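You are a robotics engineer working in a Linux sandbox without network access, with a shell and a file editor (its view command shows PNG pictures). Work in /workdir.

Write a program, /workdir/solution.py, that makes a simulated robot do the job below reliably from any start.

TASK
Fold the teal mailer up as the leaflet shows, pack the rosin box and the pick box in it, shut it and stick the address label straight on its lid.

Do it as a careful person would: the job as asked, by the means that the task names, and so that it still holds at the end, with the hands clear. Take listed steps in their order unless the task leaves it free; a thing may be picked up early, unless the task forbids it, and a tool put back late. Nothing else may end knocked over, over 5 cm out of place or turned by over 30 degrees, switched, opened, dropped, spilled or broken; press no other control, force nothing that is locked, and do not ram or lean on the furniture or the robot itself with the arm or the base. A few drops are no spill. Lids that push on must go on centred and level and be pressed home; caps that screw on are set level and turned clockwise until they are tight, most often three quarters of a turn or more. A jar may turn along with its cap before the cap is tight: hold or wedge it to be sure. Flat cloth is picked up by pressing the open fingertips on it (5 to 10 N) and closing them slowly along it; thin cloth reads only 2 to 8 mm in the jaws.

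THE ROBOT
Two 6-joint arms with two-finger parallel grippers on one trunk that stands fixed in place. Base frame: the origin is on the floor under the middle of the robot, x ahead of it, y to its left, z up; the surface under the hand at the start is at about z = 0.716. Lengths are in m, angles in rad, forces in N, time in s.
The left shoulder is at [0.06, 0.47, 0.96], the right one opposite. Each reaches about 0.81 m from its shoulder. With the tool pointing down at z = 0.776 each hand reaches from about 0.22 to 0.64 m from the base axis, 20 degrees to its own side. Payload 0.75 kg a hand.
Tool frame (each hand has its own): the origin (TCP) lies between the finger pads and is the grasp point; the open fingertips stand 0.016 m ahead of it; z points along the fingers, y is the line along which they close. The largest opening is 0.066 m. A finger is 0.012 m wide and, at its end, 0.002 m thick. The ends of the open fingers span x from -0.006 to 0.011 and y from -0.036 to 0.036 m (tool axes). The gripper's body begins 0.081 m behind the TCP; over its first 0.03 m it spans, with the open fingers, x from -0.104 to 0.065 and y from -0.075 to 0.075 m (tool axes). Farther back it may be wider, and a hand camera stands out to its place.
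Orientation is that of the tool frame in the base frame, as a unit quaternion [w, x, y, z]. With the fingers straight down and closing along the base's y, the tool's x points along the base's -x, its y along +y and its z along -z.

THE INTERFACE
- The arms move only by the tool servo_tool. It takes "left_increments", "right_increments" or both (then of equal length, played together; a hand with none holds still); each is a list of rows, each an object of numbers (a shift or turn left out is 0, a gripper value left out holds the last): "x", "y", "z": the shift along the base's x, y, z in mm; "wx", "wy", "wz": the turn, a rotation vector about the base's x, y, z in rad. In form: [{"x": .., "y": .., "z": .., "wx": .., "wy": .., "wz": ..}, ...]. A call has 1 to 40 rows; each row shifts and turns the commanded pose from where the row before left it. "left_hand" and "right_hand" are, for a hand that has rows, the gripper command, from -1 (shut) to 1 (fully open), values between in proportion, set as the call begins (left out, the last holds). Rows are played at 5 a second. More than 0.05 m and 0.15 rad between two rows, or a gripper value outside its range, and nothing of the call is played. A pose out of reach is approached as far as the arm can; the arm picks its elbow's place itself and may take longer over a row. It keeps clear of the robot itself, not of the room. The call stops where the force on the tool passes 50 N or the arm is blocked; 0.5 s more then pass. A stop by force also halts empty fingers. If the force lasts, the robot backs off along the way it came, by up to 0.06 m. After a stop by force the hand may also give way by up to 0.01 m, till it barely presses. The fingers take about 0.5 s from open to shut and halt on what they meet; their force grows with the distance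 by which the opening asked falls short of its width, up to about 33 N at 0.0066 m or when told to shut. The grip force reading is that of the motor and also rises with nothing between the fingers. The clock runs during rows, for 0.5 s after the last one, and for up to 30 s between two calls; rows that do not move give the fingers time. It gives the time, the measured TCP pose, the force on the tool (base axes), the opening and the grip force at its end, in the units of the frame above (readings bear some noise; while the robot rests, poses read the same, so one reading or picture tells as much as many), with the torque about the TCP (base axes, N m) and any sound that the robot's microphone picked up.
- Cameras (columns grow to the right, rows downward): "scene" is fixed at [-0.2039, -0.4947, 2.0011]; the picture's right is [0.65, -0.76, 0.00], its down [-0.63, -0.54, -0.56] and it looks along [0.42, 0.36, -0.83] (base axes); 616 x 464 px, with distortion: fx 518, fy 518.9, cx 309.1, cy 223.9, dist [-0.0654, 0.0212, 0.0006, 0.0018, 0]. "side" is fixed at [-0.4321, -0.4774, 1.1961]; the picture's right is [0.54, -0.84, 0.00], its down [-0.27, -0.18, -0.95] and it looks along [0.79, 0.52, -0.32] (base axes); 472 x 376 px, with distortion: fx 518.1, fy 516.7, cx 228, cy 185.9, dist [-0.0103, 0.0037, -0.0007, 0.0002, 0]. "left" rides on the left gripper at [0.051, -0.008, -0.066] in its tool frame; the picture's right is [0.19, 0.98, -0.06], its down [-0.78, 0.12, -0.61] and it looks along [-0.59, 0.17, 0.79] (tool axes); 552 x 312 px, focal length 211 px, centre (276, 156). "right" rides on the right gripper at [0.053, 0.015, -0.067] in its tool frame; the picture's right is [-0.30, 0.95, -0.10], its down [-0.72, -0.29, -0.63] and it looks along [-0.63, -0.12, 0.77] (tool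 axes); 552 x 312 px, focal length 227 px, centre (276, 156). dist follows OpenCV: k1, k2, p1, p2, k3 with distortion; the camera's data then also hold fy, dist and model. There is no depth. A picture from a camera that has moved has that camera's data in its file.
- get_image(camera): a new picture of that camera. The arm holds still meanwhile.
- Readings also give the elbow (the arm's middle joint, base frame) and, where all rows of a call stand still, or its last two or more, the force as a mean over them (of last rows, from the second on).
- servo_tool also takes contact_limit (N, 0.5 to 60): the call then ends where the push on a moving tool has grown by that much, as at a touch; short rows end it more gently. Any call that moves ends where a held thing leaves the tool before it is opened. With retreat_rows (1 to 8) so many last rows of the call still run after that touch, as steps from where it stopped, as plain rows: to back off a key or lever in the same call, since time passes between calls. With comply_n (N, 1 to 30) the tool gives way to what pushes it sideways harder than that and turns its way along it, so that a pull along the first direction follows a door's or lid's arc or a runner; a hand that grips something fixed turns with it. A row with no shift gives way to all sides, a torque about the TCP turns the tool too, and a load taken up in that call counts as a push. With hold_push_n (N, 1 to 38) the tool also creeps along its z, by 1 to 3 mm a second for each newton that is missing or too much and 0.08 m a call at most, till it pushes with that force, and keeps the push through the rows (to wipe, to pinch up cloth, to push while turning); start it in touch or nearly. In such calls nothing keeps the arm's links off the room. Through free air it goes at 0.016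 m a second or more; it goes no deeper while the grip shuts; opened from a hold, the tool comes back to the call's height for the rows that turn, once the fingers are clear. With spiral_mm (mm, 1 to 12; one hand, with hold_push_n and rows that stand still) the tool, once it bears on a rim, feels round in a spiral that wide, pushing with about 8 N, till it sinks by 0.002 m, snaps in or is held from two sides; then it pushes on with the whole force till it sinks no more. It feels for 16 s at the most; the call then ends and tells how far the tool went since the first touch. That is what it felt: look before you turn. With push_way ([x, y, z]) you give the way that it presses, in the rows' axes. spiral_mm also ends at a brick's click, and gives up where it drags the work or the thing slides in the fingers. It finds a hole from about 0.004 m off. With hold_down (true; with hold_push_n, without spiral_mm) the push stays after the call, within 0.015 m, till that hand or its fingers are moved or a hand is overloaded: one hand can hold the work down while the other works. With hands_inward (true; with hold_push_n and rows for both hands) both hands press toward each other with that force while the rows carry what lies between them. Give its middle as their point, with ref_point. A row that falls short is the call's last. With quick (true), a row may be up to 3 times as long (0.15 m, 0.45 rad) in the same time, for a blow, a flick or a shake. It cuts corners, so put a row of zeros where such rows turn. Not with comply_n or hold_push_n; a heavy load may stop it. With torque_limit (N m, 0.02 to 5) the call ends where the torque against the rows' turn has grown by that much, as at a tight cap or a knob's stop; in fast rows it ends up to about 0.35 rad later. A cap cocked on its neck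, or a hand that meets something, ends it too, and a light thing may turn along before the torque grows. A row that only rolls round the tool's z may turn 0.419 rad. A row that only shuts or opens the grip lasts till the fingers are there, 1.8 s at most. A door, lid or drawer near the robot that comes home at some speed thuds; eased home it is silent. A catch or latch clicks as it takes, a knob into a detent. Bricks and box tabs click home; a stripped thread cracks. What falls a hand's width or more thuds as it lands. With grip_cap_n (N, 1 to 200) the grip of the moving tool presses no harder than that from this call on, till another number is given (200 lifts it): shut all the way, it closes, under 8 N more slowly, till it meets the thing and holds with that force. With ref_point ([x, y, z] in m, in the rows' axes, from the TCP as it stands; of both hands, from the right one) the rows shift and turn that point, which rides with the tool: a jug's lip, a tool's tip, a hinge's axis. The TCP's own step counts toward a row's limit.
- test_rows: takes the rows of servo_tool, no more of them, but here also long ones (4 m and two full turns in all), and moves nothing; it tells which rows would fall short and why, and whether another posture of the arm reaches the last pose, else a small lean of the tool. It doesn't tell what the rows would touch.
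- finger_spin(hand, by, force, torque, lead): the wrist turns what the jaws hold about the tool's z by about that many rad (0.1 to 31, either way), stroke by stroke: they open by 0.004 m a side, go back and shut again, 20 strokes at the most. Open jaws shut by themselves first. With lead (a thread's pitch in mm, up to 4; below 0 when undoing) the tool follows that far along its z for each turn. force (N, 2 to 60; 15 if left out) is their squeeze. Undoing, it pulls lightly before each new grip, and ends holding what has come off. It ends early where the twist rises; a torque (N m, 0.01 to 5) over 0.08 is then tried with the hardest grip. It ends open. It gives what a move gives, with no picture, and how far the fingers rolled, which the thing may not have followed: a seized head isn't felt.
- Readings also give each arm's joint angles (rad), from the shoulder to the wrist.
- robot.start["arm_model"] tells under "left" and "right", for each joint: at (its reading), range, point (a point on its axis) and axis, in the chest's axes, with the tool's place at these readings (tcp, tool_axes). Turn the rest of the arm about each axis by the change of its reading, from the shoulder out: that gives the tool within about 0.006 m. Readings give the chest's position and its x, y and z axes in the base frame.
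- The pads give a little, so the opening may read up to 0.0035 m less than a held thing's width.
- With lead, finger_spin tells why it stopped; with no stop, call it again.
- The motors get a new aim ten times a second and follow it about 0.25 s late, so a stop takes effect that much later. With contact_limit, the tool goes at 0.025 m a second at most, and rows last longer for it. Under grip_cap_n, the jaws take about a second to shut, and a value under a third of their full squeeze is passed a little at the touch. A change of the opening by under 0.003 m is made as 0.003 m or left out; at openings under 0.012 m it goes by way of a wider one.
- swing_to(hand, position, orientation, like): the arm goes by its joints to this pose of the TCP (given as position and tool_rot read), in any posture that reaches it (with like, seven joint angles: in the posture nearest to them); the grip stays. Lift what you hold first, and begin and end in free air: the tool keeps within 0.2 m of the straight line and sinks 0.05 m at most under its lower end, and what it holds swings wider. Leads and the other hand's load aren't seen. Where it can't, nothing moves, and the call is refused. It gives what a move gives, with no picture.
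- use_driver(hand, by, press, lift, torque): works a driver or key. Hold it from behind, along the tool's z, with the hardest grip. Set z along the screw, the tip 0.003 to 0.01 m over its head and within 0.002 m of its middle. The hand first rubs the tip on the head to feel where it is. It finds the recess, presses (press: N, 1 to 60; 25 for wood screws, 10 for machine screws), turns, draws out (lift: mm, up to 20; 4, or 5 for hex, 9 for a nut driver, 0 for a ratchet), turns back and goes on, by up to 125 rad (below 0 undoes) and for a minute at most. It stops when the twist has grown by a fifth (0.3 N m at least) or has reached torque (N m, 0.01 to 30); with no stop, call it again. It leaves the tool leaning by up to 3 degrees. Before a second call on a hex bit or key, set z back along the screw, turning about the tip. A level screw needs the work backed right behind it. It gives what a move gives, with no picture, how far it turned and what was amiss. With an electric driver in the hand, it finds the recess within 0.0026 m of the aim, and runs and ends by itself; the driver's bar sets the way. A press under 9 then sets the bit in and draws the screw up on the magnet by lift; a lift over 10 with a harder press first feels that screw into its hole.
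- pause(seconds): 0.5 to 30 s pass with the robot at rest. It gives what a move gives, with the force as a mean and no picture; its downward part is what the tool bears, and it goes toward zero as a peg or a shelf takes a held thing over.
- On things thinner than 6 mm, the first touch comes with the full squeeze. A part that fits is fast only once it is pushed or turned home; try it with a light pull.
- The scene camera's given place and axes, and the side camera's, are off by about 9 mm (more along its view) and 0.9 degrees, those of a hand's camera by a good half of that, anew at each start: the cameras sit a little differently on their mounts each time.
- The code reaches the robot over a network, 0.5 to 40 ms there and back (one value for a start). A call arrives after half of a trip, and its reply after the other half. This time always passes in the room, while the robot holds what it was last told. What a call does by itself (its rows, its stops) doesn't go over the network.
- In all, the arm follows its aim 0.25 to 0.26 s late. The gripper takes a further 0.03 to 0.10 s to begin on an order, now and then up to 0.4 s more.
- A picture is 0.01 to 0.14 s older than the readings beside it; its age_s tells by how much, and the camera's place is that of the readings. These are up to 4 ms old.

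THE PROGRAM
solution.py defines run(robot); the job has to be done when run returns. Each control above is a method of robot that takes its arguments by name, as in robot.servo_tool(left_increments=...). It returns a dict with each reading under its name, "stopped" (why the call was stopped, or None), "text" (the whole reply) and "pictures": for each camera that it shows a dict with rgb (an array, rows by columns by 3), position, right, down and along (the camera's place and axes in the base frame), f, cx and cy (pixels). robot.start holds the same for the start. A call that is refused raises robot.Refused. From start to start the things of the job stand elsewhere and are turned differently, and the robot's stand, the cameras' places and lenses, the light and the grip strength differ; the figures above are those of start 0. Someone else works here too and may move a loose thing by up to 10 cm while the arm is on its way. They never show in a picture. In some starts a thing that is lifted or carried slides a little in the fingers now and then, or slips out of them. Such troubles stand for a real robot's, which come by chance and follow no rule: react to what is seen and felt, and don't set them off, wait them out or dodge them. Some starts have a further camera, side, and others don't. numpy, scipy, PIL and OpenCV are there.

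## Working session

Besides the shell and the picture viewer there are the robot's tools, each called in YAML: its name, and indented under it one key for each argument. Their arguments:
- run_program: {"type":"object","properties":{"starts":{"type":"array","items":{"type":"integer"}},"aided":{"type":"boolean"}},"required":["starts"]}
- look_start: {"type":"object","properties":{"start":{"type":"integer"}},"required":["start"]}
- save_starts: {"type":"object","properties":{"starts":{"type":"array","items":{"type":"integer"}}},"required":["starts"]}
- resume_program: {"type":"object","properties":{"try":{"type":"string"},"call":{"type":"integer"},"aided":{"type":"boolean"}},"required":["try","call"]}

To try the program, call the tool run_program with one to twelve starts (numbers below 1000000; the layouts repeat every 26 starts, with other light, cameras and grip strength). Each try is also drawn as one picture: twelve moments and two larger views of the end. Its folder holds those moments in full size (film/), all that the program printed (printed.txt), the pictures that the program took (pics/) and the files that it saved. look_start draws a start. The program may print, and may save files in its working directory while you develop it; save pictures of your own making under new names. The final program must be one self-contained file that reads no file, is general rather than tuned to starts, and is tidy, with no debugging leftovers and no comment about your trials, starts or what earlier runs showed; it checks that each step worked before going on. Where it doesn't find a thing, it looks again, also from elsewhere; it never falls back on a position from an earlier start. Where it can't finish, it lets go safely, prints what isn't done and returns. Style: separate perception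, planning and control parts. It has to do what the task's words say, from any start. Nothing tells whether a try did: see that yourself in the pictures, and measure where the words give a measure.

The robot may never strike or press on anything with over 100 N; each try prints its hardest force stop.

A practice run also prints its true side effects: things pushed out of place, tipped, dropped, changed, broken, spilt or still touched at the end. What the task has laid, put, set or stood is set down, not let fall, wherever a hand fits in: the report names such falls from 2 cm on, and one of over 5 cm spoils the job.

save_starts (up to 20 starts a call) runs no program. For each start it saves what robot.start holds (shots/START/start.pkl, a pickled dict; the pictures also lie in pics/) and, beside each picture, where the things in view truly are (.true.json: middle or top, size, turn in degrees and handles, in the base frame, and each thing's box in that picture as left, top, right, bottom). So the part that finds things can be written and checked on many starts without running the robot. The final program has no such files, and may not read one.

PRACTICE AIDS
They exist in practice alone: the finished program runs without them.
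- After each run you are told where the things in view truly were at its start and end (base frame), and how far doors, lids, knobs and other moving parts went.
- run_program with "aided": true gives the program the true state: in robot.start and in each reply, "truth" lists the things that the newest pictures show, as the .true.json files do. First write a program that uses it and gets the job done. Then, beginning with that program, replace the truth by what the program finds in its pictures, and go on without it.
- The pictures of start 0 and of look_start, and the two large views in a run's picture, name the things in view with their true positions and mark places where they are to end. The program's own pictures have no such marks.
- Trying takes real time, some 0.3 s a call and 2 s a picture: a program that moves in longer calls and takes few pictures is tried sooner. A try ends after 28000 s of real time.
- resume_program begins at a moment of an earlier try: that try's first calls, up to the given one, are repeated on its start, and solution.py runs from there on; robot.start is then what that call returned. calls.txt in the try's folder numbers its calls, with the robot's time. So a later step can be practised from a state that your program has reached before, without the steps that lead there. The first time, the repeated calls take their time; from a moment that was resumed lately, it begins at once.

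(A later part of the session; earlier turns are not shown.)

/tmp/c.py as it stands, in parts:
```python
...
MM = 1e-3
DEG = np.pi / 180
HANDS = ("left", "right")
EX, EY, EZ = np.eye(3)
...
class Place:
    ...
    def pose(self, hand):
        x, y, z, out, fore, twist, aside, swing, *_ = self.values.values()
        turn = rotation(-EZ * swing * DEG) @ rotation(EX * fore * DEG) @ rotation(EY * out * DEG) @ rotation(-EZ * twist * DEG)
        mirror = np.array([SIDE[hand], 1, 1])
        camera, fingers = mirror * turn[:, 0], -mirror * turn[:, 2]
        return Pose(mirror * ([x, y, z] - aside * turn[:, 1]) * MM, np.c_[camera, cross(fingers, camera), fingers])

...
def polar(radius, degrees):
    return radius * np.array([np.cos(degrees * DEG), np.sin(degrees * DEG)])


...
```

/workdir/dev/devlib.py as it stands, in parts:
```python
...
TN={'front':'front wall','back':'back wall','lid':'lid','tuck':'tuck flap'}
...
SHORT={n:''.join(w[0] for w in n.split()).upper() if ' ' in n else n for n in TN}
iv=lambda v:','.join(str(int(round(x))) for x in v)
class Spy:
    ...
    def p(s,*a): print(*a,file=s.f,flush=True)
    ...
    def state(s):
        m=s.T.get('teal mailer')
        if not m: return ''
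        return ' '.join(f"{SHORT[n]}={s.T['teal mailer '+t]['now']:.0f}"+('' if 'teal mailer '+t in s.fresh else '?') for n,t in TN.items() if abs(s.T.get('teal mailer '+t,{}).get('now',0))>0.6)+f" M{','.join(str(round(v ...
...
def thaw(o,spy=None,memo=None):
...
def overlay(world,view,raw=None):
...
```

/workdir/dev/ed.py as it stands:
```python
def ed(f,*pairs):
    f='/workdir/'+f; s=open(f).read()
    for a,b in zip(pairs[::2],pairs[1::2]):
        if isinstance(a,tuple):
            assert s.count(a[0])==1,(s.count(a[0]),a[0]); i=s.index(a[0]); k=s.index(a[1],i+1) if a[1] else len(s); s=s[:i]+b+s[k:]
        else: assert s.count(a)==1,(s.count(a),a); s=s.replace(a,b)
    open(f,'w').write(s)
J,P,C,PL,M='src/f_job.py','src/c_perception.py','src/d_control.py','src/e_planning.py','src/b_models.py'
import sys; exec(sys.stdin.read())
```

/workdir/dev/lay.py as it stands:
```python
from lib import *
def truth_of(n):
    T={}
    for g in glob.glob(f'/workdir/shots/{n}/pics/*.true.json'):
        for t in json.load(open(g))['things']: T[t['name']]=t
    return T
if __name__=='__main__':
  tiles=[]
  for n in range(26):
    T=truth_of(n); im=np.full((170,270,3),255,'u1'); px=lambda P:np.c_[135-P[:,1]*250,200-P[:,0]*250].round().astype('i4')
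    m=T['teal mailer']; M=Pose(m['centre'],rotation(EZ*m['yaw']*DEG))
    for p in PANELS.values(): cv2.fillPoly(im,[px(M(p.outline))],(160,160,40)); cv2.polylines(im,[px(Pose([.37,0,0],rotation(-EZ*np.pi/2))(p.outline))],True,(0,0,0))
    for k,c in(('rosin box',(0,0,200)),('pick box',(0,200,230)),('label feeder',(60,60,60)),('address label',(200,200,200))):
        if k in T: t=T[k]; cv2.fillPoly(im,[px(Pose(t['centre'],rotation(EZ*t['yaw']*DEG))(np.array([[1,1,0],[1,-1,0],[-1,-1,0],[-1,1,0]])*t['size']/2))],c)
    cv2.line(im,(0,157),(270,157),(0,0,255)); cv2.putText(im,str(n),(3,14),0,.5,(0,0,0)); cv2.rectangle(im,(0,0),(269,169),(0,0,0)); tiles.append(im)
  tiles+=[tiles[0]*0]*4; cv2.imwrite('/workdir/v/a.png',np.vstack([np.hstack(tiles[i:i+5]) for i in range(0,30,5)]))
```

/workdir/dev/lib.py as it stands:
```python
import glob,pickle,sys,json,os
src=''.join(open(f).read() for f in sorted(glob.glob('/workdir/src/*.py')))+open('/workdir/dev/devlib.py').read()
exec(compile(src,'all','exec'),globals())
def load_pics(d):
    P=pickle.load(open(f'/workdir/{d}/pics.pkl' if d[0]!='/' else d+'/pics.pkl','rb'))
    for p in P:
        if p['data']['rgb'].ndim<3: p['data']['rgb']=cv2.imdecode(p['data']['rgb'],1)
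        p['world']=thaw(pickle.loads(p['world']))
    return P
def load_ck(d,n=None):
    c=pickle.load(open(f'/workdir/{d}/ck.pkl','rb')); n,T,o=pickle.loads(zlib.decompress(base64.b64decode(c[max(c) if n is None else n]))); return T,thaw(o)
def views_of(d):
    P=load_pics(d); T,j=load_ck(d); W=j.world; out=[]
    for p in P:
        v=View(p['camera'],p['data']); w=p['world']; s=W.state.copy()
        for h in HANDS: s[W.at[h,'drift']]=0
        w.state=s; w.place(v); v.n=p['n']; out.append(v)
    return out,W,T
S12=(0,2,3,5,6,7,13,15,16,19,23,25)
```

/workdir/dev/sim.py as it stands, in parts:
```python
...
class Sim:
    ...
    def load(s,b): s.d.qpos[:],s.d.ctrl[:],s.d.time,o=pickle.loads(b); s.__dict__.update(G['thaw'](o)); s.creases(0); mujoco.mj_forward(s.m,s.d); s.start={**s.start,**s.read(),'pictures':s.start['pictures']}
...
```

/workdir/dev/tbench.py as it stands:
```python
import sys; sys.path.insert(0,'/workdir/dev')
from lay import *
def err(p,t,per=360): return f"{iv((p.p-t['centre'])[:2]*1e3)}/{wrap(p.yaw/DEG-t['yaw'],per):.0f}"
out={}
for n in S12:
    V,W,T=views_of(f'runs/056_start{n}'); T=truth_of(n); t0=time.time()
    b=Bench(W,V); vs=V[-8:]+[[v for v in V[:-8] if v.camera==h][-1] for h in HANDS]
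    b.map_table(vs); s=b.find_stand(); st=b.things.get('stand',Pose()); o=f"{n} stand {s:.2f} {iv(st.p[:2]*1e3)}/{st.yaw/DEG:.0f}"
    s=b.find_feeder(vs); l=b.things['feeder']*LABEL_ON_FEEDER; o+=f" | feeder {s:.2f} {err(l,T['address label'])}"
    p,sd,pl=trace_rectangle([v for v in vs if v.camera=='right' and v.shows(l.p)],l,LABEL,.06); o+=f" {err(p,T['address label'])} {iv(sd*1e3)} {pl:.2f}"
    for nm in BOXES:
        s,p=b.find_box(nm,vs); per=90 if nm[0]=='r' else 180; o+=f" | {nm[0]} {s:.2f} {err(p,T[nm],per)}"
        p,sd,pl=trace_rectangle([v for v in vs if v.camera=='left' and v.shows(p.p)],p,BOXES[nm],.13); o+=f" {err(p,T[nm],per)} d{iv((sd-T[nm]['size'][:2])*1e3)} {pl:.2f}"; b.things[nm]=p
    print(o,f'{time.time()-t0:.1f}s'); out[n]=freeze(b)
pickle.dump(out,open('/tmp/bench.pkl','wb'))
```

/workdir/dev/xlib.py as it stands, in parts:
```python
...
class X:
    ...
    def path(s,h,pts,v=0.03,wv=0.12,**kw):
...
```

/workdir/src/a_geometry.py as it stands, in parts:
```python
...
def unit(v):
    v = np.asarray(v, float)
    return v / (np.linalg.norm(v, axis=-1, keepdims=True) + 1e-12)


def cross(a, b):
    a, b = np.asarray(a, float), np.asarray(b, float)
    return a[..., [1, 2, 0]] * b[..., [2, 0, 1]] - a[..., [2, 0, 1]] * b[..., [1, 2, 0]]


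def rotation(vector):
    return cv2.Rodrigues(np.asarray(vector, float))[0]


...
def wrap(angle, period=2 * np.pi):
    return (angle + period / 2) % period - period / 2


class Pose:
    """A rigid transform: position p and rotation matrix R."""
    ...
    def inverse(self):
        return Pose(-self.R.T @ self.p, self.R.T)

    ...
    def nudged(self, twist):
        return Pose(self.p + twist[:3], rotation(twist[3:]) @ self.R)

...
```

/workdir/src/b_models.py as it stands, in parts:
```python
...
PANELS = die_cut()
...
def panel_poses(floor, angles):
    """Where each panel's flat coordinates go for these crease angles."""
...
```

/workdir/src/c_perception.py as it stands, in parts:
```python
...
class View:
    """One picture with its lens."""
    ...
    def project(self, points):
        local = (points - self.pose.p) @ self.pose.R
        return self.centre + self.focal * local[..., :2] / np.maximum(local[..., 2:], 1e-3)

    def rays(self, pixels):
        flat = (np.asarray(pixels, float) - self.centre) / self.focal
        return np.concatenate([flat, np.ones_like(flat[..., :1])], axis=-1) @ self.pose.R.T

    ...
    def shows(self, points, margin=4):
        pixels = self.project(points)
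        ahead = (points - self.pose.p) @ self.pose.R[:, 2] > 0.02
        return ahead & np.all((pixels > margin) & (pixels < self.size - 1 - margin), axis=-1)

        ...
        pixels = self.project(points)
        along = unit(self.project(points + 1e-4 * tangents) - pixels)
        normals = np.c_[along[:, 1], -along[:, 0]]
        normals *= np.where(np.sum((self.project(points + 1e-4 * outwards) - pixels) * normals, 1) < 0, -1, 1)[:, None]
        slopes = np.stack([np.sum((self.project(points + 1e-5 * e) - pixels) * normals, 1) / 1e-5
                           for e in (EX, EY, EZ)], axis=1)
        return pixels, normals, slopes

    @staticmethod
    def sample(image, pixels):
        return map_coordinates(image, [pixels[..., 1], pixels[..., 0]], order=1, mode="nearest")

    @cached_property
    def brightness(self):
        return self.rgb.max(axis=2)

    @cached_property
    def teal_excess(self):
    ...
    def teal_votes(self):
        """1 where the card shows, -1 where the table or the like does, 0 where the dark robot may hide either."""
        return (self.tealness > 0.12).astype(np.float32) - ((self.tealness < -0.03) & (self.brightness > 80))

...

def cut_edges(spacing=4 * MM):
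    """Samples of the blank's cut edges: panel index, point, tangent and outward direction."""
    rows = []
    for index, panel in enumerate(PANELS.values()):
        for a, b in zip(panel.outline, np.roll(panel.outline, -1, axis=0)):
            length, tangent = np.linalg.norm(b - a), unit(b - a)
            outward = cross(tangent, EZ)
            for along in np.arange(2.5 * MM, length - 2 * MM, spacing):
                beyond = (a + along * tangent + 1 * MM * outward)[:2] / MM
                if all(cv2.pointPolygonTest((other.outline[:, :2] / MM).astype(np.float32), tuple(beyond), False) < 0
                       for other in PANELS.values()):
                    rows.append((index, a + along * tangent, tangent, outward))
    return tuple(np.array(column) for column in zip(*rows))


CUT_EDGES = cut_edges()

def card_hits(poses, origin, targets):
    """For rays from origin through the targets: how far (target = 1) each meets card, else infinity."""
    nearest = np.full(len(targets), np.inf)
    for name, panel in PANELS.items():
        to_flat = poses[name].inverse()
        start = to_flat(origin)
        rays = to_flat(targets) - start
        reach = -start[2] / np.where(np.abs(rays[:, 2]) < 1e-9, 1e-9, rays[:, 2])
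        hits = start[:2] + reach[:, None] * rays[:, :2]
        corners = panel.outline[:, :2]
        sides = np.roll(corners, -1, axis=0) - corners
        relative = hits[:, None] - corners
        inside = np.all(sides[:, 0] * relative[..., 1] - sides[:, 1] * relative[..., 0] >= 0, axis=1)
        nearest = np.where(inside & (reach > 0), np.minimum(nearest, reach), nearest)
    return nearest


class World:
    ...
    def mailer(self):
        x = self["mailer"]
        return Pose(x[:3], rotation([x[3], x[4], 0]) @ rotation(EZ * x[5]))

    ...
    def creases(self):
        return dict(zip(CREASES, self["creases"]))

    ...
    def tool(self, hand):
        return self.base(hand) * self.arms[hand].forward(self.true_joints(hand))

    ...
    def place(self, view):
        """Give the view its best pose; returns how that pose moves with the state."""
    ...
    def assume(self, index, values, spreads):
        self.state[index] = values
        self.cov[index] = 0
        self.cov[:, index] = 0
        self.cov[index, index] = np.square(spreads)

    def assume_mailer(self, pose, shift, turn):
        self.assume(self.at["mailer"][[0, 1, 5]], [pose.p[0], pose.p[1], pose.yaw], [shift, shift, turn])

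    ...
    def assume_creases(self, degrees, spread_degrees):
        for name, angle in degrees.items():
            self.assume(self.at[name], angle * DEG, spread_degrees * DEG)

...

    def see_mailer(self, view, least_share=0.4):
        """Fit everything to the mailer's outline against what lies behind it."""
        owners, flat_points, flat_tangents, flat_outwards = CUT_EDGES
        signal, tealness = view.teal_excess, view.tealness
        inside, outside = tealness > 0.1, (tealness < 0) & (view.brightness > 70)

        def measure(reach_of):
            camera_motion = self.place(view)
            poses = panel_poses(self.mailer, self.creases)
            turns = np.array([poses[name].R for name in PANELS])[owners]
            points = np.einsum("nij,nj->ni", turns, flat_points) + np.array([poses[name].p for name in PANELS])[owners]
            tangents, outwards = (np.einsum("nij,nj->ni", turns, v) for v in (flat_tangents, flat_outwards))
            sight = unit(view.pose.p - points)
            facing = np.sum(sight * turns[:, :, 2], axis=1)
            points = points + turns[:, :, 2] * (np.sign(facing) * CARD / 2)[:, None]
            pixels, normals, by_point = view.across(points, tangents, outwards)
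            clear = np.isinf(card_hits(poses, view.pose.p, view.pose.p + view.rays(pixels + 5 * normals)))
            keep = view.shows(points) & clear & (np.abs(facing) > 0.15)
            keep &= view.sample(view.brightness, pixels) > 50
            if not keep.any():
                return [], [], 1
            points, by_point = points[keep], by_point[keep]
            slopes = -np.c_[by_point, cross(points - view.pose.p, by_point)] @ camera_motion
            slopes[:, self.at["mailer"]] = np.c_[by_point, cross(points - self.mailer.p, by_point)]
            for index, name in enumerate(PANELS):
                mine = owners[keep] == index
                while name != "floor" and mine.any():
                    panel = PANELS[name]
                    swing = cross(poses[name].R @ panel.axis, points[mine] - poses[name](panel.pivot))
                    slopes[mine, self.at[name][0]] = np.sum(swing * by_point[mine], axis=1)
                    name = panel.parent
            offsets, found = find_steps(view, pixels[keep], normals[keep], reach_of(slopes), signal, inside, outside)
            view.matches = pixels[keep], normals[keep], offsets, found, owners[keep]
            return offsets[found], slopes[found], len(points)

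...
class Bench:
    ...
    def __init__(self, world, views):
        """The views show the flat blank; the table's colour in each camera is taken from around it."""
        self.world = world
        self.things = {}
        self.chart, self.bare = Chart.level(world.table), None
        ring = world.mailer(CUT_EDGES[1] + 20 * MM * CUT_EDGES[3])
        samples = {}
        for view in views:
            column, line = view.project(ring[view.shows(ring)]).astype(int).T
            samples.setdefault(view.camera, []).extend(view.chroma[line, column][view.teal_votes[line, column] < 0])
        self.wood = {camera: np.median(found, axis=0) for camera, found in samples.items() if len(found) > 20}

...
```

```bash
cd /workdir && python3 dev/ed.py <<'E'
ed(P,('def cut_edges(','def card_hits'),'''def panel_edges(spacing=4 * MM):
    """Samples of the panels' edges: panel index, point, tangent and outward direction."""
    rows = []
    for index, panel in enumerate(PANELS.values()):
        for a, b in zip(panel.outline, np.roll(panel.outline, -1, axis=0)):
            length, tangent = np.linalg.norm(b - a), unit(b - a)
            rows += [(index, a + along * tangent, tangent, cross(tangent, EZ))
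                     for along in np.arange(2.5 * MM, length - 2 * MM, spacing)]
    return tuple(np.array(column) for column in zip(*rows))


EDGES = panel_edges()


''',
'flat_outwards = CUT_EDGES','flat_outwards = EDGES',
'CUT_EDGES[1] + 20 * MM * CUT_EDGES[3]','EDGES[1] + 20 * MM * EDGES[3]',
'''    @staticmethod
    def sample(''','''    def silhouette(self, outlines):
        """A mask, at half the picture's size, of these convex outlines."""
        mask = np.zeros(self.rgb[::2, ::2].shape[:2], np.uint8)
        for corners in outlines:
            depth = (corners - self.pose.p) @ self.pose.R[:, 2] - 0.01
            if depth.min() < 0:
                after, beyond = np.roll(corners, -1, axis=0), np.roll(depth, -1)
                cuts = corners + (after - corners) * (depth / (depth - beyond + 1e-12))[:, None]
                corners = np.vstack([corners[depth > 0], cuts[depth * beyond < 0]])
            if len(corners):
                cv2.fillConvexPoly(mask, cv2.convexHull((8 * self.project(corners)).astype(np.int32)), 1, shift=4)
        return mask

    @staticmethod
    def sample(''',
'''    def see_mailer(self''','''    def search_mailer(self, views):
        """Move the mailer and its unsure creases to where its silhouette covers the teal best.

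        Returns how much of that silhouette is teal where the robot does not hide it.
        """
        spreads = np.sqrt(np.diag(self.cov))
        unsure = [i for i in self.at["creases"] if spreads[i] > 5 * DEG]
        index = np.r_[self.at["mailer"][[0, 1, 5]], unsure].astype(int)
        scale, expected = np.r_[0.03, 0.03, 0.15, spreads[unsure]], self.state[index]
        votes = [view.teal_votes[::2, ::2] / (np.sum(view.teal_votes > 0) / 4 + 500) for view in views]
        for view in views:
            self.place(view)

        def covered(offsets):
            self.state[index] = expected + offsets * scale
            poses = panel_poses(self.mailer, self.creases)
            outlines = [poses[name](panel.outline) for name, panel in PANELS.items()]
            return np.concatenate([vote[view.silhouette(outlines) > 0] for view, vote in zip(views, votes)])

        def worth(offsets):
            return covered(offsets).sum() - 0.004 * np.log1p(offsets ** 2).sum()

        best = np.zeros(len(index))
        for steps in ((1, 2, 3, 4), (0.5, 1, 2), (0.25, 0.5, 1, 2, 3), (0.15, 0.4), (0.08, 0.25), (0.05, 0.15)):
            for way in np.eye(len(index)):
                best = max((best + step * way for step in np.r_[0, steps, np.negative(steps)]), key=worth)
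        inside = covered(best)
        self.assume(index, self.state[index], np.r_[4 * MM, 4 * MM, 0.03, np.full(len(unsure), 4.9 * DEG)])
        return inside[inside > 0].sum() / (np.abs(inside).sum() + 1e-9)

    def see_mailer(self''')
E
cat > /tmp/t.py <<'E'
import sys; sys.path.insert(0,'/workdir/dev')
from lay import *
for d in sorted(glob.glob('runs/0[45]*_start9'))+sorted(glob.glob('runs/0[34]*_start13')):
    try: P=load_pics(d)
    except Exception as e: print(d,e); continue
    print(d,' '.join(f"{p['n']}{p['camera'][:2]}" for p in P))
E
python3 /tmp/t.py
```

```text
runs/044_start9 2sc 3si 5le 7le 9le 11le 13le 15le 17le 19le 22ri 24ri 26ri 28ri 30ri 32ri 34ri 36ri 42sc 43ri 44le 46sc 47ri 48le 59sc 60ri 61le 72sc 73ri 74le 83sc 84ri 85le
runs/045_start9 
runs/046_start9 39sc 40le 42sc 43ri
runs/047_start9 42sc 43le 48sc 49le 52sc 53le 64sc 65le 78sc 79le 88sc 89le 100sc 101le 110sc 111le
runs/048_start9 123le 125le 127le 129le 131le 133le
runs/049_start9 141sc 142ri 163sc 164le 175sc 176le 201sc 202ri
runs/050_start9 202sc 203ri
runs/051_start9 207sc 208ri 221sc 222ri 250sc 251le 252ri
runs/052_start9 257sc 258ri 261sc 262ri 271sc 272sc 273ri 281sc 285sc 286le 289sc 290le 301sc 302ri
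runs/053_start9 320sc 321ri 323ri 325ri
runs/054_start9 329ri 331ri 333ri 334sc 336ri 337sc 339ri 340sc 342ri 343sc 345ri 346sc
runs/055_start9 350le 352le 354le 355sc 358le 360sc 362sc 365le 366sc
runs/030_start13 45sc 46ri 47le 58sc 59ri 60le 66sc 67ri 68le 76sc 77ri 78le 80sc 81ri 82le
runs/031_start13 45sc 46ri 47le 58sc 59ri 60le 65sc 66ri 67le 75sc 76ri 77le 78sc 79si
runs/032_start13 45sc 46ri 47le 59sc 60ri 61le
runs/033_start13 45sc 46ri 47le 58sc 59ri 60le 72sc 73ri 74le 97sc 98ri 99le
runs/034_start13 45sc 46ri 47le 58sc 59ri 60le 71sc 72ri 73le 82sc 83ri 84le 95sc 96ri 97le 105sc 106ri 107le 125sc 126le 127ri
runs/035_start13 
runs/036_start13 125sc 126ri 127le 138sc 139ri 140le 158sc 159ri 160le 161sc 162si
runs/037_start13 
runs/038_start13 
runs/039_start13 172le 173ri
runs/040_start13 
runs/041_start13 
runs/042_start13 173le 174ri
runs/043_start13 179ri 182ri
```

```bash
cd /workdir && cat > dev/tsurvey.py <<'E'
import sys; sys.path.insert(0,'/workdir/dev')
from lay import *
import copy
cases=[('047',(42,43)),('047',(52,53)),('047',(64,65)),('047',(78,79)),('047',(88,89)),('047',(100,101)),('047',(110,111)),('049',(141,142)),('049',(163,164)),('049',(175,176)),('051',(207,208)),('051',(221,222)),('051',(250,251,252)),('052',(257,258)),('052',(261,262)),('052',(272,273)),('052',(285,286)),('052',(289,290)),('052',(301,302)),('053',(320,321)),('055',(365,366))]
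big=float(sys.argv[1]); rng=np.random.default_rng(int(sys.argv[2])); ims=[]
for r,ns in cases:
    P={p['n']:p for p in load_pics(f'runs/{r}_start9')}; w=P[ns[0]]['world']; T=P[ns[-1]]['truth']; V=[View(P[n]['camera'],P[n]['data']) for n in ns]; V.sort(key=lambda v:v.camera in HANDS)
    m=T['teal mailer']; M=Pose(m['centre'],rotation(EZ*m['yaw']*DEG)); true={n:T['teal mailer '+t]['now'] for n,t in TN.items()}
    for n,a in true.items():
        if abs(a)>4: w.assume_creases({n:a+rng.normal()*6},8)
        else: w.assume_creases({n:0},1)
    w.assume_mailer(M.nudged(np.r_[polar(big,rng.uniform(0,360)),0,0,0,rng.normal()*.06]),.01,.05); t0=time.time()
    a=w.search_mailer(V); e=lambda:f"{iv((w.mailer.p-M.p)[:2]*1e3)}/{wrap(w.mailer.yaw-M.yaw)/DEG:.1f}"; o=f'{r}{ns} {a:.2f} {e()} '
    for v in V: g,s=w.see_mailer(v); o+=f'{v.camera[:2]} {g}/{s:.2f} '
    print(o,'->',e(),' '.join(f'{SHORT[n]}{v/DEG-true[n]:+.0f}' for n,v in w.creases.items() if abs(v/DEG-true[n])>3),f'{time.time()-t0:.1f}s')
    ims.append(cv2.resize(overlay(w,V[-1]),(480,270),interpolation=cv2.INTER_AREA))
cv2.imwrite('v/a.png',np.vstack([np.hstack(ims[i:i+3]) for i in range(9,21,3)]))
E
python3 dev/tsurvey.py 0.01 0
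```

```text
047(42, 43) 0.95 2,0/-0.5 sc 304/0.85 le 200/0.88  -> 1,0/-0.4  0.3s
047(52, 53) 0.96 1,0/-0.9 sc 331/0.86 le 92/0.85  -> 1,-1/-0.4  0.2s
047(64, 65) 0.96 1,-2/-0.0 sc 293/0.81 le 163/0.74  -> 1,-1/0.2  0.2s
047(78, 79) 0.92 18,-2/-2.2 sc 250/0.72 le 136/0.62  -> 3,0/0.3 LBE+4 0.3s
047(88, 89) 0.96 3,1/0.2 sc 312/0.78 le 89/0.92  -> 1,0/0.2 RBE-11 0.4s
047(100, 101) 0.96 -4,-1/0.7 sc 250/0.65 le 85/0.82  -> 0,0/-0.0 RBE+8 0.4s
047(110, 111) 0.95 0,-3/-0.1 sc 316/0.78 le 198/0.85  -> 1,-1/-0.1  0.4s
049(141, 142) 0.94 -1,5/0.8 sc 324/0.82 ri 166/0.71  -> 1,1/-0.2  0.4s
049(163, 164) 0.95 2,1/0.5 sc 299/0.73 le 76/0.74  -> 1,1/0.1 LFE+10 LBE-8 RFE+9 RBE+8 0.4s
049(175, 176) 0.92 5,0/1.6 sc 226/0.61 le 71/0.78  -> 2,0/0.0 LFE+11 LBE+10 RBE-7 0.5s
051(207, 208) 0.98 -4,2/1.1 sc 294/0.73 ri 72/0.64  -> 1,0/-0.0 LBE+5 LT-5 RFE-7 RBE+9 0.5s
051(221, 222) 0.96 2,1/-1.0 sc 293/0.73 ri 94/0.73  -> 2,0/-0.7 LFE+8 LBE+4 LI+6 RFE+6 RBE-4 0.6s
051(250, 251, 252) 0.89 5,0/1.2 sc 356/0.74 le 115/0.51 ri 83/0.22  -> 2,-1/0.2 LFE+12 LBE-4 LI-7 RFE-7 RBE+4 RO+4 RT+11 0.9s
052(257, 258) 0.93 2,4/0.4 sc 332/0.73 ri 105/0.42  -> 2,0/-0.1 LFE-3 LO+24 LI-4 RFE-9 RBE-7 RO+4 RT+9 0.6s
052(261, 262) 0.86 8,3/-1.8 sc 323/0.71 ri 116/0.30  -> 2,0/-0.2 LFE+4 LBE-13 LT-4 RO+6 RI+12 0.6s
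052(272, 273) 0.93 0,16/-0.7 sc 242/0.60 ri 56/0.23  -> 0,6/-0.9 tuck+4 LBE-8 LO+16 LT-5 LI-9 RBE-3 RT+16 RW+4 0.7s
052(285, 286) 0.93 6,0/-1.2 sc 315/0.73 le 116/0.42  -> 3,-1/-0.6 tuck+3 LFE-9 LBE+8 LO+11 LT+5 LI+5 RT-11 RW-5 0.7s
052(289, 290) 0.94 7,-5/4.3 sc 231/0.66 le 87/0.41  -> 3,-1/0.0 LBE-9 LO+4 LI-7 RFE-14 RBE+3 RT-3 RW+11 0.7s
052(301, 302) 0.93 5,6/0.6 sc 374/0.77 ri 115/0.37  -> 2,0/-0.6 LFE+6 LO+9 LT+4 LI+5 RFE-8 RBE+6 RO+6 RT+5 RI+4 RW-6 0.7s
053(320, 321) 0.98 3,5/0.0 sc 377/0.67 ri 91/0.44  -> 1,3/0.2 back-4 lid-4 tuck+9 LBE-10 LO+3 LT-9 LI+6 RBE+10 RO-8 RT+5 RI+6 RW+4 0.7s
055(365, 366) 0.94 9,4/0.2 sc 394/0.69 le 82/0.33  -> 3,2/-0.1 back-5 lid-5 tuck-3 LBE-9 LT+10 LW+14 RFE-7 RT+6 RW-3 0.7s
```

View /workdir/v/a.png

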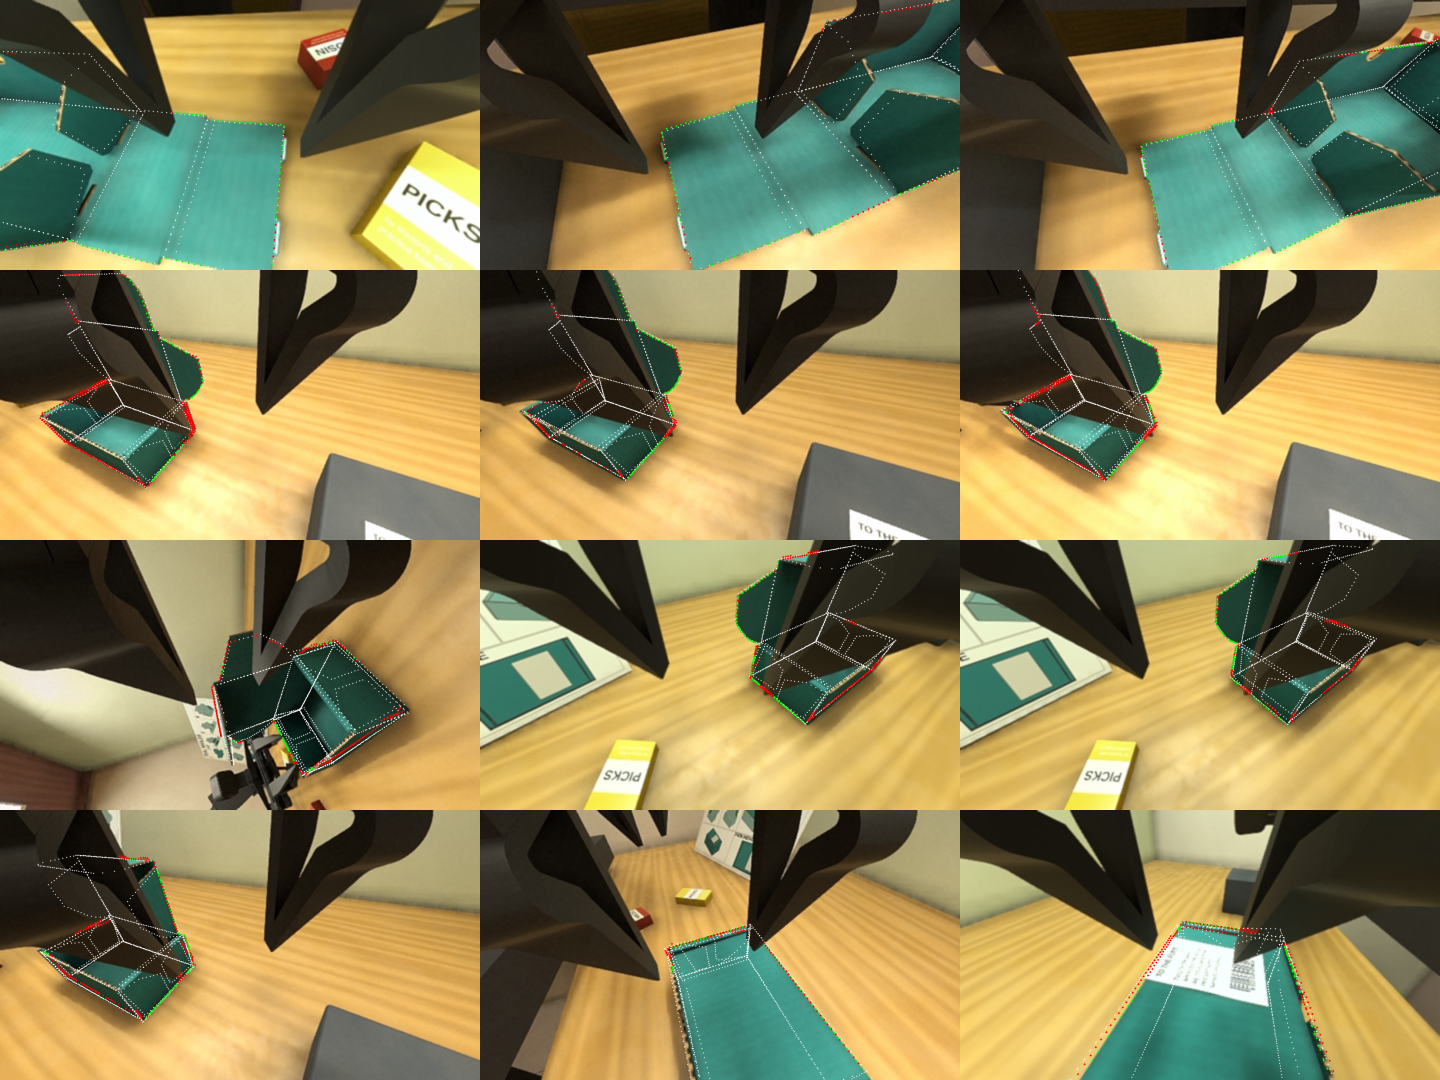

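```bash
cd /workdir && python3 dev/ed.py <<'E'
ed(P,('            clear = np.isinf(','            keep &= view.sample'),'''            keep = view.shows(points) & (np.abs(facing) > 0.15)
            for beyond in (5, 1.8 * MM * np.linalg.norm(by_point, axis=1, keepdims=True)):
                keep &= np.isinf(card_hits(poses, view.pose.p, view.pose.p + view.rays(pixels + beyond * normals)))
''','least_share=0.4):','least_share=0.3):')
E
python3 dev/tsurvey.py 0.1 1 | sed -E 's/ [LR](FE|BE|T|I|O)[+-][0-9]+//g'
```

```text
047(42, 43) 0.95 1,1/-0.0 sc 303/0.87 le 200/0.90  -> 1,0/-0.4  0.3s
047(52, 53) 0.96 2,-2/-0.2 sc 328/0.87 le 91/0.88  -> 2,-1/-0.4  0.3s
047(64, 65) 0.95 3,-3/0.8 sc 291/0.83 le 162/0.75  -> 1,-1/0.2  0.3s
047(78, 79) 0.95 0,-1/-0.3 sc 249/0.76 le 134/0.78  -> 0,0/0.3  0.3s
047(88, 89) 0.96 1,0/-0.6 sc 309/0.86 le 89/0.92  -> 1,0/0.2 0.4s
047(100, 101) 0.95 -3,0/0.0 sc 244/0.75 le 85/0.82  -> 0,0/-0.0  0.4s
047(110, 111) 0.94 1,-3/0.7 sc 304/0.86 le 188/0.81  -> 1,-1/-0.0 0.5s
049(141, 142) 0.92 7,4/-1.3 sc 321/0.86 ri 139/0.67  -> 2,0/-0.3 0.5s
049(163, 164) 0.96 1,1/0.3 sc 301/0.83 le 76/0.74  -> 1,0/0.1 0.5s
049(175, 176) 0.95 -1,2/-0.6 sc 228/0.70 le 70/0.77  -> 1,0/-0.0 0.5s
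051(207, 208) 0.98 -6,1/2.1 sc 278/0.84 ri 75/0.67  -> 0,0/0.1 0.6s
051(221, 222) 0.97 -1,1/0.3 sc 275/0.81 ri 94/0.75  -> 2,0/-0.6 0.6s
051(250, 251, 252) 0.89 1,1/0.0 sc 304/0.88 le 111/0.57 ri 64/0.24  -> 1,-1/0.1 0.9s
052(257, 258) 0.90 7,10/-0.5 sc 294/0.86 ri 95/0.45  -> 2,2/0.1 0.6s
052(261, 262) 0.00 -307,-191/-3.6 sc 0/0.00 ri 0/0.00  -> -307,-191/-3.6 back-5 0.6s
052(272, 273) 0.92 -1,16/-0.2 sc 240/0.81 ri 74/0.30  -> 0,9/-0.4 0.7s
052(285, 286) 0.94 6,-4/3.0 sc 293/0.89 le 106/0.52  -> 3,-1/-0.1 0.7s
052(289, 290) 0.95 0,-2/0.3 sc 210/0.80 le 85/0.53  -> 1,-1/-0.2 RW+4 0.7s
052(301, 302) 0.93 -1,4/-0.3 sc 356/0.94 ri 114/0.52  -> 1,0/-0.4 LW+6 0.7s
053(320, 321) 0.96 4,3/-1.6 sc 290/0.93 ri 116/0.74  -> 2,1/0.0 front+5 lid-3 tuck-7 LW-16 RW-6 0.7s
055(365, 366) 0.97 -3,10/0.2 sc 294/0.90 le 91/0.55  -> 1,11/0.1 LW-4 0.8s
```

```bash
cd /workdir && python3 dev/ed.py <<'E'
ed(P,'np.minimum(self.rgb[..., 1], self.rgb[..., 2]) - self.rgb[..., 0]','self.rgb @ np.float32([-1, 0.65, 0.35])',
'''        best = np.zeros(len(index))
''','''        shifts = np.linspace(-4, 4, 7)
        best = max((np.r_[x, y, np.zeros(len(index) - 2)] for x in shifts for y in shifts), key=worth)
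''','((1, 2, 3, 4), (0.5, 1, 2),','((0.5, 1, 2, 3, 4), (0.5, 1, 2),','np.r_[4 * MM, 4 * MM, 0.03,','np.r_[7 * MM, 7 * MM, 0.04,')
E
python3 dev/tsurvey.py 0.1 1 | sed -E 's/ [LR](FE|BE|T|I|O)[+-][0-9]+//g'
```

```text
047(42, 43) 0.98 2,1/-0.4 sc 308/0.89 le 201/0.91  -> 1,0/-0.4  0.3s
047(52, 53) 0.98 0,2/-1.2 sc 330/0.88 le 95/0.90  -> 1,-1/-0.4  0.3s
047(64, 65) 0.97 2,0/-0.4 sc 293/0.83 le 162/0.75  -> 1,0/0.2  0.3s
047(78, 79) 0.97 -6,-1/1.0 sc 254/0.77 le 137/0.80  -> 0,0/0.4  0.4s
047(88, 89) 0.98 1,0/-0.4 sc 320/0.89 le 87/0.90  -> 1,0/0.2 0.4s
047(100, 101) 0.97 -3,0/0.0 sc 258/0.79 le 88/0.84  -> 0,0/-0.0  0.5s
047(110, 111) 0.96 1,-4/0.7 sc 319/0.88 le 199/0.89  -> 1,-1/-0.0 0.5s
049(141, 142) 0.96 2,4/0.4 sc 320/0.89 ri 181/0.82  -> 1,0/-0.2 0.5s
049(163, 164) 0.98 -1,2/-0.3 sc 317/0.87 le 76/0.74  -> 1,1/0.1 0.5s
049(175, 176) 0.94 6,0/1.5 sc 250/0.76 le 67/0.74  -> 2,0/0.0 0.6s
051(207, 208) 0.98 -1,2/0.7 sc 288/0.88 ri 74/0.66  -> 1,0/0.0 0.6s
051(221, 222) 0.99 -1,1/0.4 sc 280/0.82 ri 93/0.73  -> 2,0/-0.6 0.7s
051(250, 251, 252) 0.92 4,2/0.9 sc 321/0.94 le 165/0.87 ri 146/0.55  -> 1,0/0.3 1.0s
052(257, 258) 0.93 4,10/0.3 sc 313/0.93 ri 171/0.68  -> 2,1/0.5 0.7s
052(261, 262) 0.91 -2,9/-1.0 sc 294/0.88 ri 149/0.63  -> 1,0/0.4 0.7s
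052(272, 273) 0.96 1,6/-0.6 sc 293/0.89 ri 195/0.73  -> 1,2/-0.1 tuck-4 0.8s
052(285, 286) 0.96 1,-4/0.7 sc 309/0.94 le 156/0.70  -> 2,-1/-0.2 0.7s
052(289, 290) 0.96 4,-6/2.5 sc 218/0.85 le 145/0.71  -> 1,-2/-0.1 RW+4 0.7s
052(301, 302) 0.95 3,6/0.4 sc 373/0.97 ri 153/0.66  -> 1,0/0.1 LW+6 0.8s
053(320, 321) 0.99 -1,3/0.5 sc 339/0.97 ri 85/0.67  -> 1,0/-0.0 LW-16 RW-6 0.8s
055(365, 366) 0.99 2,4/-0.2 sc 280/0.95 le 94/0.55  -> 2,3/0.2 LW-4 0.8s
```

```bash
cd /workdir; python3 dev/tbench.py | cut -c1-150 | sed -E 's/ d[-0-9,]+//g' | awk '{print $1,$3,$7,$14,$16,$20,$22}' | tr '\n' ';'; cat > /tmp/t.py <<'E'
import sys; sys.path.insert(0,'/workdir/dev')
from lay import *
B=pickle.load(open('/tmp/bench.pkl','rb')); ims=[]
for n,ks in ((2,(-2,-9)),(6,(-2,-9))):
    V,W,T=views_of(f'runs/056_start{n}'); st=thaw(B[n]).things['stand']
    for k in ks:
        v=V[k]; im=np.ascontiguousarray(v.rgb[:,:,::-1]).astype('u1')
        for x in(.21,-.21): cv2.polylines(im,[v.project(st(np.array([[x,-.0965,0],[x,.04,.265],[x,.0965,0]]))).astype('i4')],True,(0,0,255))
        c=v.project(st([.15,0,.12])).astype(int); im=cv2.getRectSubPix(im,(220,220),(float(c[0]),float(c[1]))); ims.append(cv2.resize(im,(330,330)))
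cv2.imwrite('v/a.png',np.hstack(ims))
E
python3 /tmp/t.py
```

```text
0 1.25 0.88 0.41 1,-3/-0 0.71 2,-3/0;2 1.45 0.79 0.47 -1,-2/-1 0.76 -1,0/0;3 1.16 0.96 0.53 0,-2/0 0.66 -2,-3/0;5 1.38 1.06 0.60 -2,-4/1 0.74 -1,-3/0;6 1.46 0.97 0.56 2,0/1 0.75 -4,-1/0;7 1.44 1.04 0.53 0,-1/1 0.70 -1,-2/0;13 1.37 1.06 0.60 3,1/-1 0.41 1,0/0;15 1.32 0.96 0.44 -5,-8/-1 0.63 -7,-7/0;16 1.43 1.13 0.48 0,-3/1 0.62 -1,-2/-0;19 1.04 0.96 0.37 -5,0/0 0.57 -6,0/-0;23 1.33 1.05 0.50 0,-2/0 0.66 -1,-1/2;25 1.42 1.07 0.70 -1,0/0 0.64 -1,-2/0;
```

View /workdir/v/a.png

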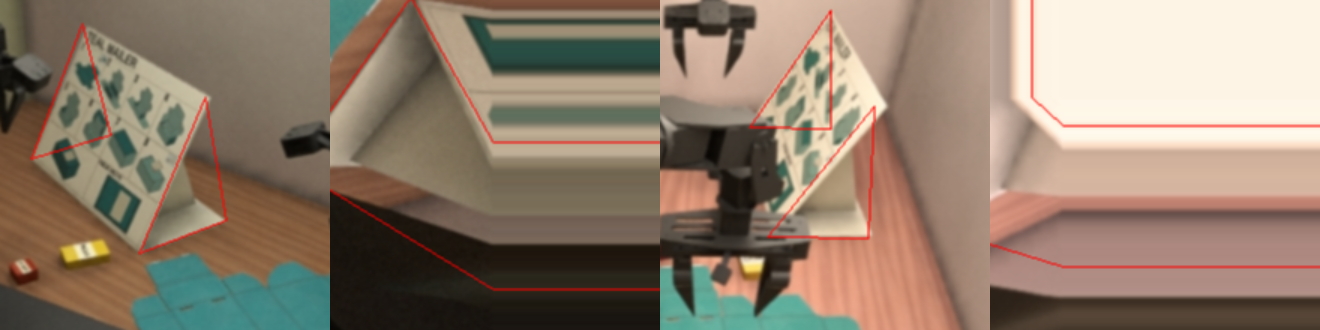

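```bash
cd /workdir && grep -h "true " runs/047_start9/log.txt runs/049_start9/log.txt runs/051_start9/log.txt runs/052_start9/log.txt runs/053_start9/log.txt | cut -c8-150; tail -3 runs/053_start9/log.txt | cut -c1-200; sed -n '/^17[5-9]/,/^19[0-9]/p' runs/049_start9/log.txt | grep -v see | cut -c1-120; python3 - <<'E'
import sys; sys.path.insert(0,'/workdir/dev')
from lib import *
T,j=load_ck('runs/056_start0')
for h in HANDS:
    a=j.world.arms[h]; print(a.limits.T, a.rest.round(2)); print(a.tool.inverse()(a.points[3:]).round(3).tolist(), a.points[:3].round(3).tolist(), np.linalg.norm(a.points[2]-a.points[1]),np.linalg.norm(a.points[4]-a.points[2]))
E
```

```text
  M369,-13,731/-86
  M381,-5,731/-89
  M381,-5,731/-89
 back=4 lid=-1 M379,-3,731/-88
 back=40 lid=-1 LBE=11 LW=-1 RT=1 RW=-1 M379,-4,731/-88
 back=89 lid=1 LBE=-15 LT=1 LW=2 RFE=1 RBE=-17 RT=1 RW=-1 M378,-4,731/-88
 front=6 back=88 lid=1 LFE=1 LBE=-15 LT=1 LW=2 RFE=1 RBE=-17 RT=1 RW=-1 M380,-5,731/-88
 front=92 back=88 lid=1 LFE=-28 LBE=-15 LT=1 LW=2 RFE=-28 RBE=-17 RT=1 RW=-1 M385,-5,731/-89
 front=84 back=87 lid=1 LFE=95 LBE=95 LT=1 LI=1 LW=1 RFE=-28 RBE=-17 RT=1 RW=-1 M386,-5,731/-89
 front=89 back=83 lid=1 LFE=95 LBE=95 LT=1 LI=1 LW=1 RFE=95 RBE=94 RT=1 RW=1 M387,-5,731/-89
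 front=89 back=83 lid=1 LFE=95 LBE=95 LI=6 LW=1 RFE=95 RBE=94 RT=1 RW=1 M387,-6,731/-89
 front=89 back=84 LFE=89 LBE=89 LO=52 LT=51 LI=66 LW=1 RFE=94 RBE=93 RT=1 RI=1 RW=1 M361,46,731/-86
 front=89 back=88 lid=1 LFE=90 LBE=90 LO=90 LT=80 LI=99 LW=1 RFE=94 RBE=94 RT=1 RW=1 M387,-6,731/-89
 front=89 back=88 lid=1 LFE=90 LBE=90 LO=90 LT=94 LI=86 LW=1 RFE=94 RBE=94 RI=6 RW=1 M387,-5,731/-88
 front=89 back=89 lid=1 LFE=90 LBE=90 LO=90 LT=95 LI=85 LW=1 RFE=90 RBE=90 RO=90 RT=80 RI=99 RW=1 M388,-4,731/-89
 front=89 back=89 lid=1 LFE=90 LBE=90 LO=90 LT=94 LI=86 LW=1 RFE=90 RBE=90 RO=90 RT=80 RI=99 RW=1 M388,-5,731/-89
 front=90 back=91 lid=1 tuck=86 LFE=90 LBE=90 LO=90 LT=95 LI=85 LW=-1 RFE=90 RBE=90 RO=90 RT=81 RI=99 RW=-12 M396,-5,731/-86
 front=90 back=90 lid=-1 tuck=86 LFE=90 LBE=90 LO=90 LT=95 LI=85 LW=-1 RFE=90 RBE=90 RO=90 RT=81 RI=99 RW=92 M396,-4,731/-85
 front=90 back=90 lid=-1 tuck=86 LFE=90 LBE=90 LO=90 LT=95 LI=85 LW=-1 RFE=90 RBE=90 RO=90 RT=94 RI=86 RW=92 M397,-4,731/-85
 front=90 back=90 lid=-1 tuck=86 LFE=90 LBE=90 LO=90 LT=94 LI=85 LW=92 RFE=90 RBE=90 RO=90 RT=93 RI=86 RW=92 M397,-4,731/-85
{'name': 'teal mailer inside', 'top': [0.392, -0.007, 0.733], 'size': [0.142, 0.081], 'yaw': -86.0}
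{'name': 'teal mailer lid', 'centre': [0.388, -0.007, 0.792], 'moves': 'turns', 'axis': [0.07, -1.0, 0.0], 'pivot': [0.44, -0.003, 0.794], 'now': 91.0, 'shut_open': [90.0, 0.0]}
['teal mailer', 'rosin box', 'teal mailer inside', 'pick box', 'address label', 'teal mailer left inner wall', 'teal mailer left back ear', 'teal mailer left wall top', 'teal mailer left outer wall', 
177 L -195,-7,6 |
178 L -53,-8,107 | LT=17 LI=58
179 L -207,-21,136 | back=82 LO=24 LT=4 LI=28
180 L -201,15,63 w13.8 |
181 L -62,18,71 e0,3,-3 F-2,-4,16 | LO=90 LT=40 LI=59
182 L -63,18,67 e-1,3,-1 F2,-4,30 w14.3 | LO=87 LT=82 LI=23
183 pause []
184 L -211,-15,144 w13.8 | back=84 LBE=91? LO=86? LT=51 LI=38
185 L -158,-3,66 w49.7 | LBE=89 LO=48
186 L -72,-1,42 e1,2,1 | LBE=95 LO=88 LT=76 LI=53
187 L -86,0,28 e1,2,2 w41.6 | LFE=91 LBE=91 LO=89 LT=91 LI=69
188 L -88,-1,29 e4,1,3 w32.1 | LFE=89 LBE=90 LT=84 LI=82 stopped in row 3 (left hand): the held thing left the tool; the
189 L -91,-3,28 e3,-1,2 w25.9 | LFE=90 LO=90 LT=70 LI=107 M388,-6,731/-89 stopped in row 3 (left hand): the held thing l
190 L -92,-3,28 e3,0,2 w16.2 | LT=60 LI=119
[[-3.05433 -1.81514  0.03491 -3.05433 -1.8326  -3.05433]
 [ 3.05433  1.22173  3.10669  3.05433  2.19911  3.05433]] [0.94 0.48 1.   0.   1.68 0.94]
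[[0.058, 0.08, -0.189], [-0.0, 0.0, -0.2], [0.0, 0.0, -0.095]] [[0.06, 0.47, 0.912], [0.06, 0.47, 0.96], [0.172, 0.316, 1.2]] 0.3058370481154956 0.30001049981625644
[[-3.05433 -1.81514  0.03491 -3.05433 -1.8326  -3.05433]
 [ 3.05433  1.22173  3.10669  3.05433  2.19911  3.05433]] [ 0.75  0.3   1.42 -0.    1.44  0.75]
[[0.072, -0.067, -0.213], [-0.0, 0.0, -0.2], [-0.0, 0.0, -0.095]] [[0.06, -0.47, 0.912], [0.06, -0.47, 0.96], [0.166, -0.371, 1.229]] 0.3058239526263435 0.29997948263172936
```

```bash
cd /workdir && python3 - <<'E'
import sys; sys.path.insert(0,'/workdir/dev')
from lay import *
o=[]
for n in range(26):
    T=truth_of(n); l=T.get('address label')
    if l: o.append((tuple((Pose(l['centre'],rotation(EZ*l['yaw']*DEG))([.018,-.035,0])*1e3).round().astype(int).tolist()),l['yaw'],n))
print(*[f'{n}:{iv(p)}/{y:.0f}' for p,y,n in sorted(o)])
E
grep -h -B1 -A1 "itself\|own body\|robot" runs/0[0-2]*/log.txt 2>/dev/null | cut -c1-260 | head -8
```

```text
23:195,-258,801/-119 2:200,-401,804/-88 5:212,-451,788/-95 20:225,-374,788/-70 19:232,-234,796/-125 3:233,-470,798/-111 18:236,-345,786/-83 14:239,-355,792/-104 0:250,-428,791/-102 6:252,-512,793/-59 8:274,-402,795/-82 11:283,-459,798/-86 1:286,-393,798/-107 10:298,-346,798/-102 9:299,-380,805/-89 17:299,-316,804/-101 24:312,-412,802/-74 21:314,-302,797/-114 22:320,-368,787/-78 4:333,-446,796/-59 7:337,-374,796/-94 16:349,-328,793/-92 12:352,-373,789/-74 25:404,-318,790/-82 13:424,-265,801/-101 15:444,-328,794/-60
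54 snap right |  M331,14,727/-101
0.1 0.9173 right hand would fall short: row 15, 16, 17, 18, 19, 20, 21, 22, 23, 24, 25, 26, 27, 28, 29, 30, 31, 32, 33, 34 (row 15: the arm would meet the robot's body; short by 0.005 m and 0.0 rad; no clear posture reaches the last pose fro
0.15 0.9173 right hand would fall short: row 15, 16, 17, 18, 19, 20, 21, 22, 23, 24, 25, 26, 27, 28, 29, 30, 31, 32, 33, 34 (row 15: the arm would meet the robot's body; short by 0.005 m and 0.0 rad; no clear posture reaches the last pose fro
0.18 0.9173 right hand would fall short: row 15, 16, 17, 18, 19, 20, 21, 22, 23, 24, 25, 26, 27, 28, 29, 30, 31, 32, 33, 34 (row 15: the arm would meet the robot's body; short by 0.005 m and 0.0 rad; no clear posture reaches the last pose fro
0.21 0.9173 right hand would fall short: row 15, 16, 17, 18, 19, 20, 21, 22, 23, 24, 25, 26, 27, 28, 29, 30, 31, 32, 33, 34 (row 15: the arm would meet the robot's body; short by 0.005 m and 0.0 rad; no clear posture reaches the last pose fro
0.24 0.9173 right hand would fall short: row 30, 31, 32, 33, 34 (row 30: the arm would meet the robot's body; short by 0.008 m and 0.0 rad; no clear posture reaches the last pose from here; it does with the tool turned by [-0.017, 0.262, 0.0]
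0.26 0.9173 every row is in reach
--
```

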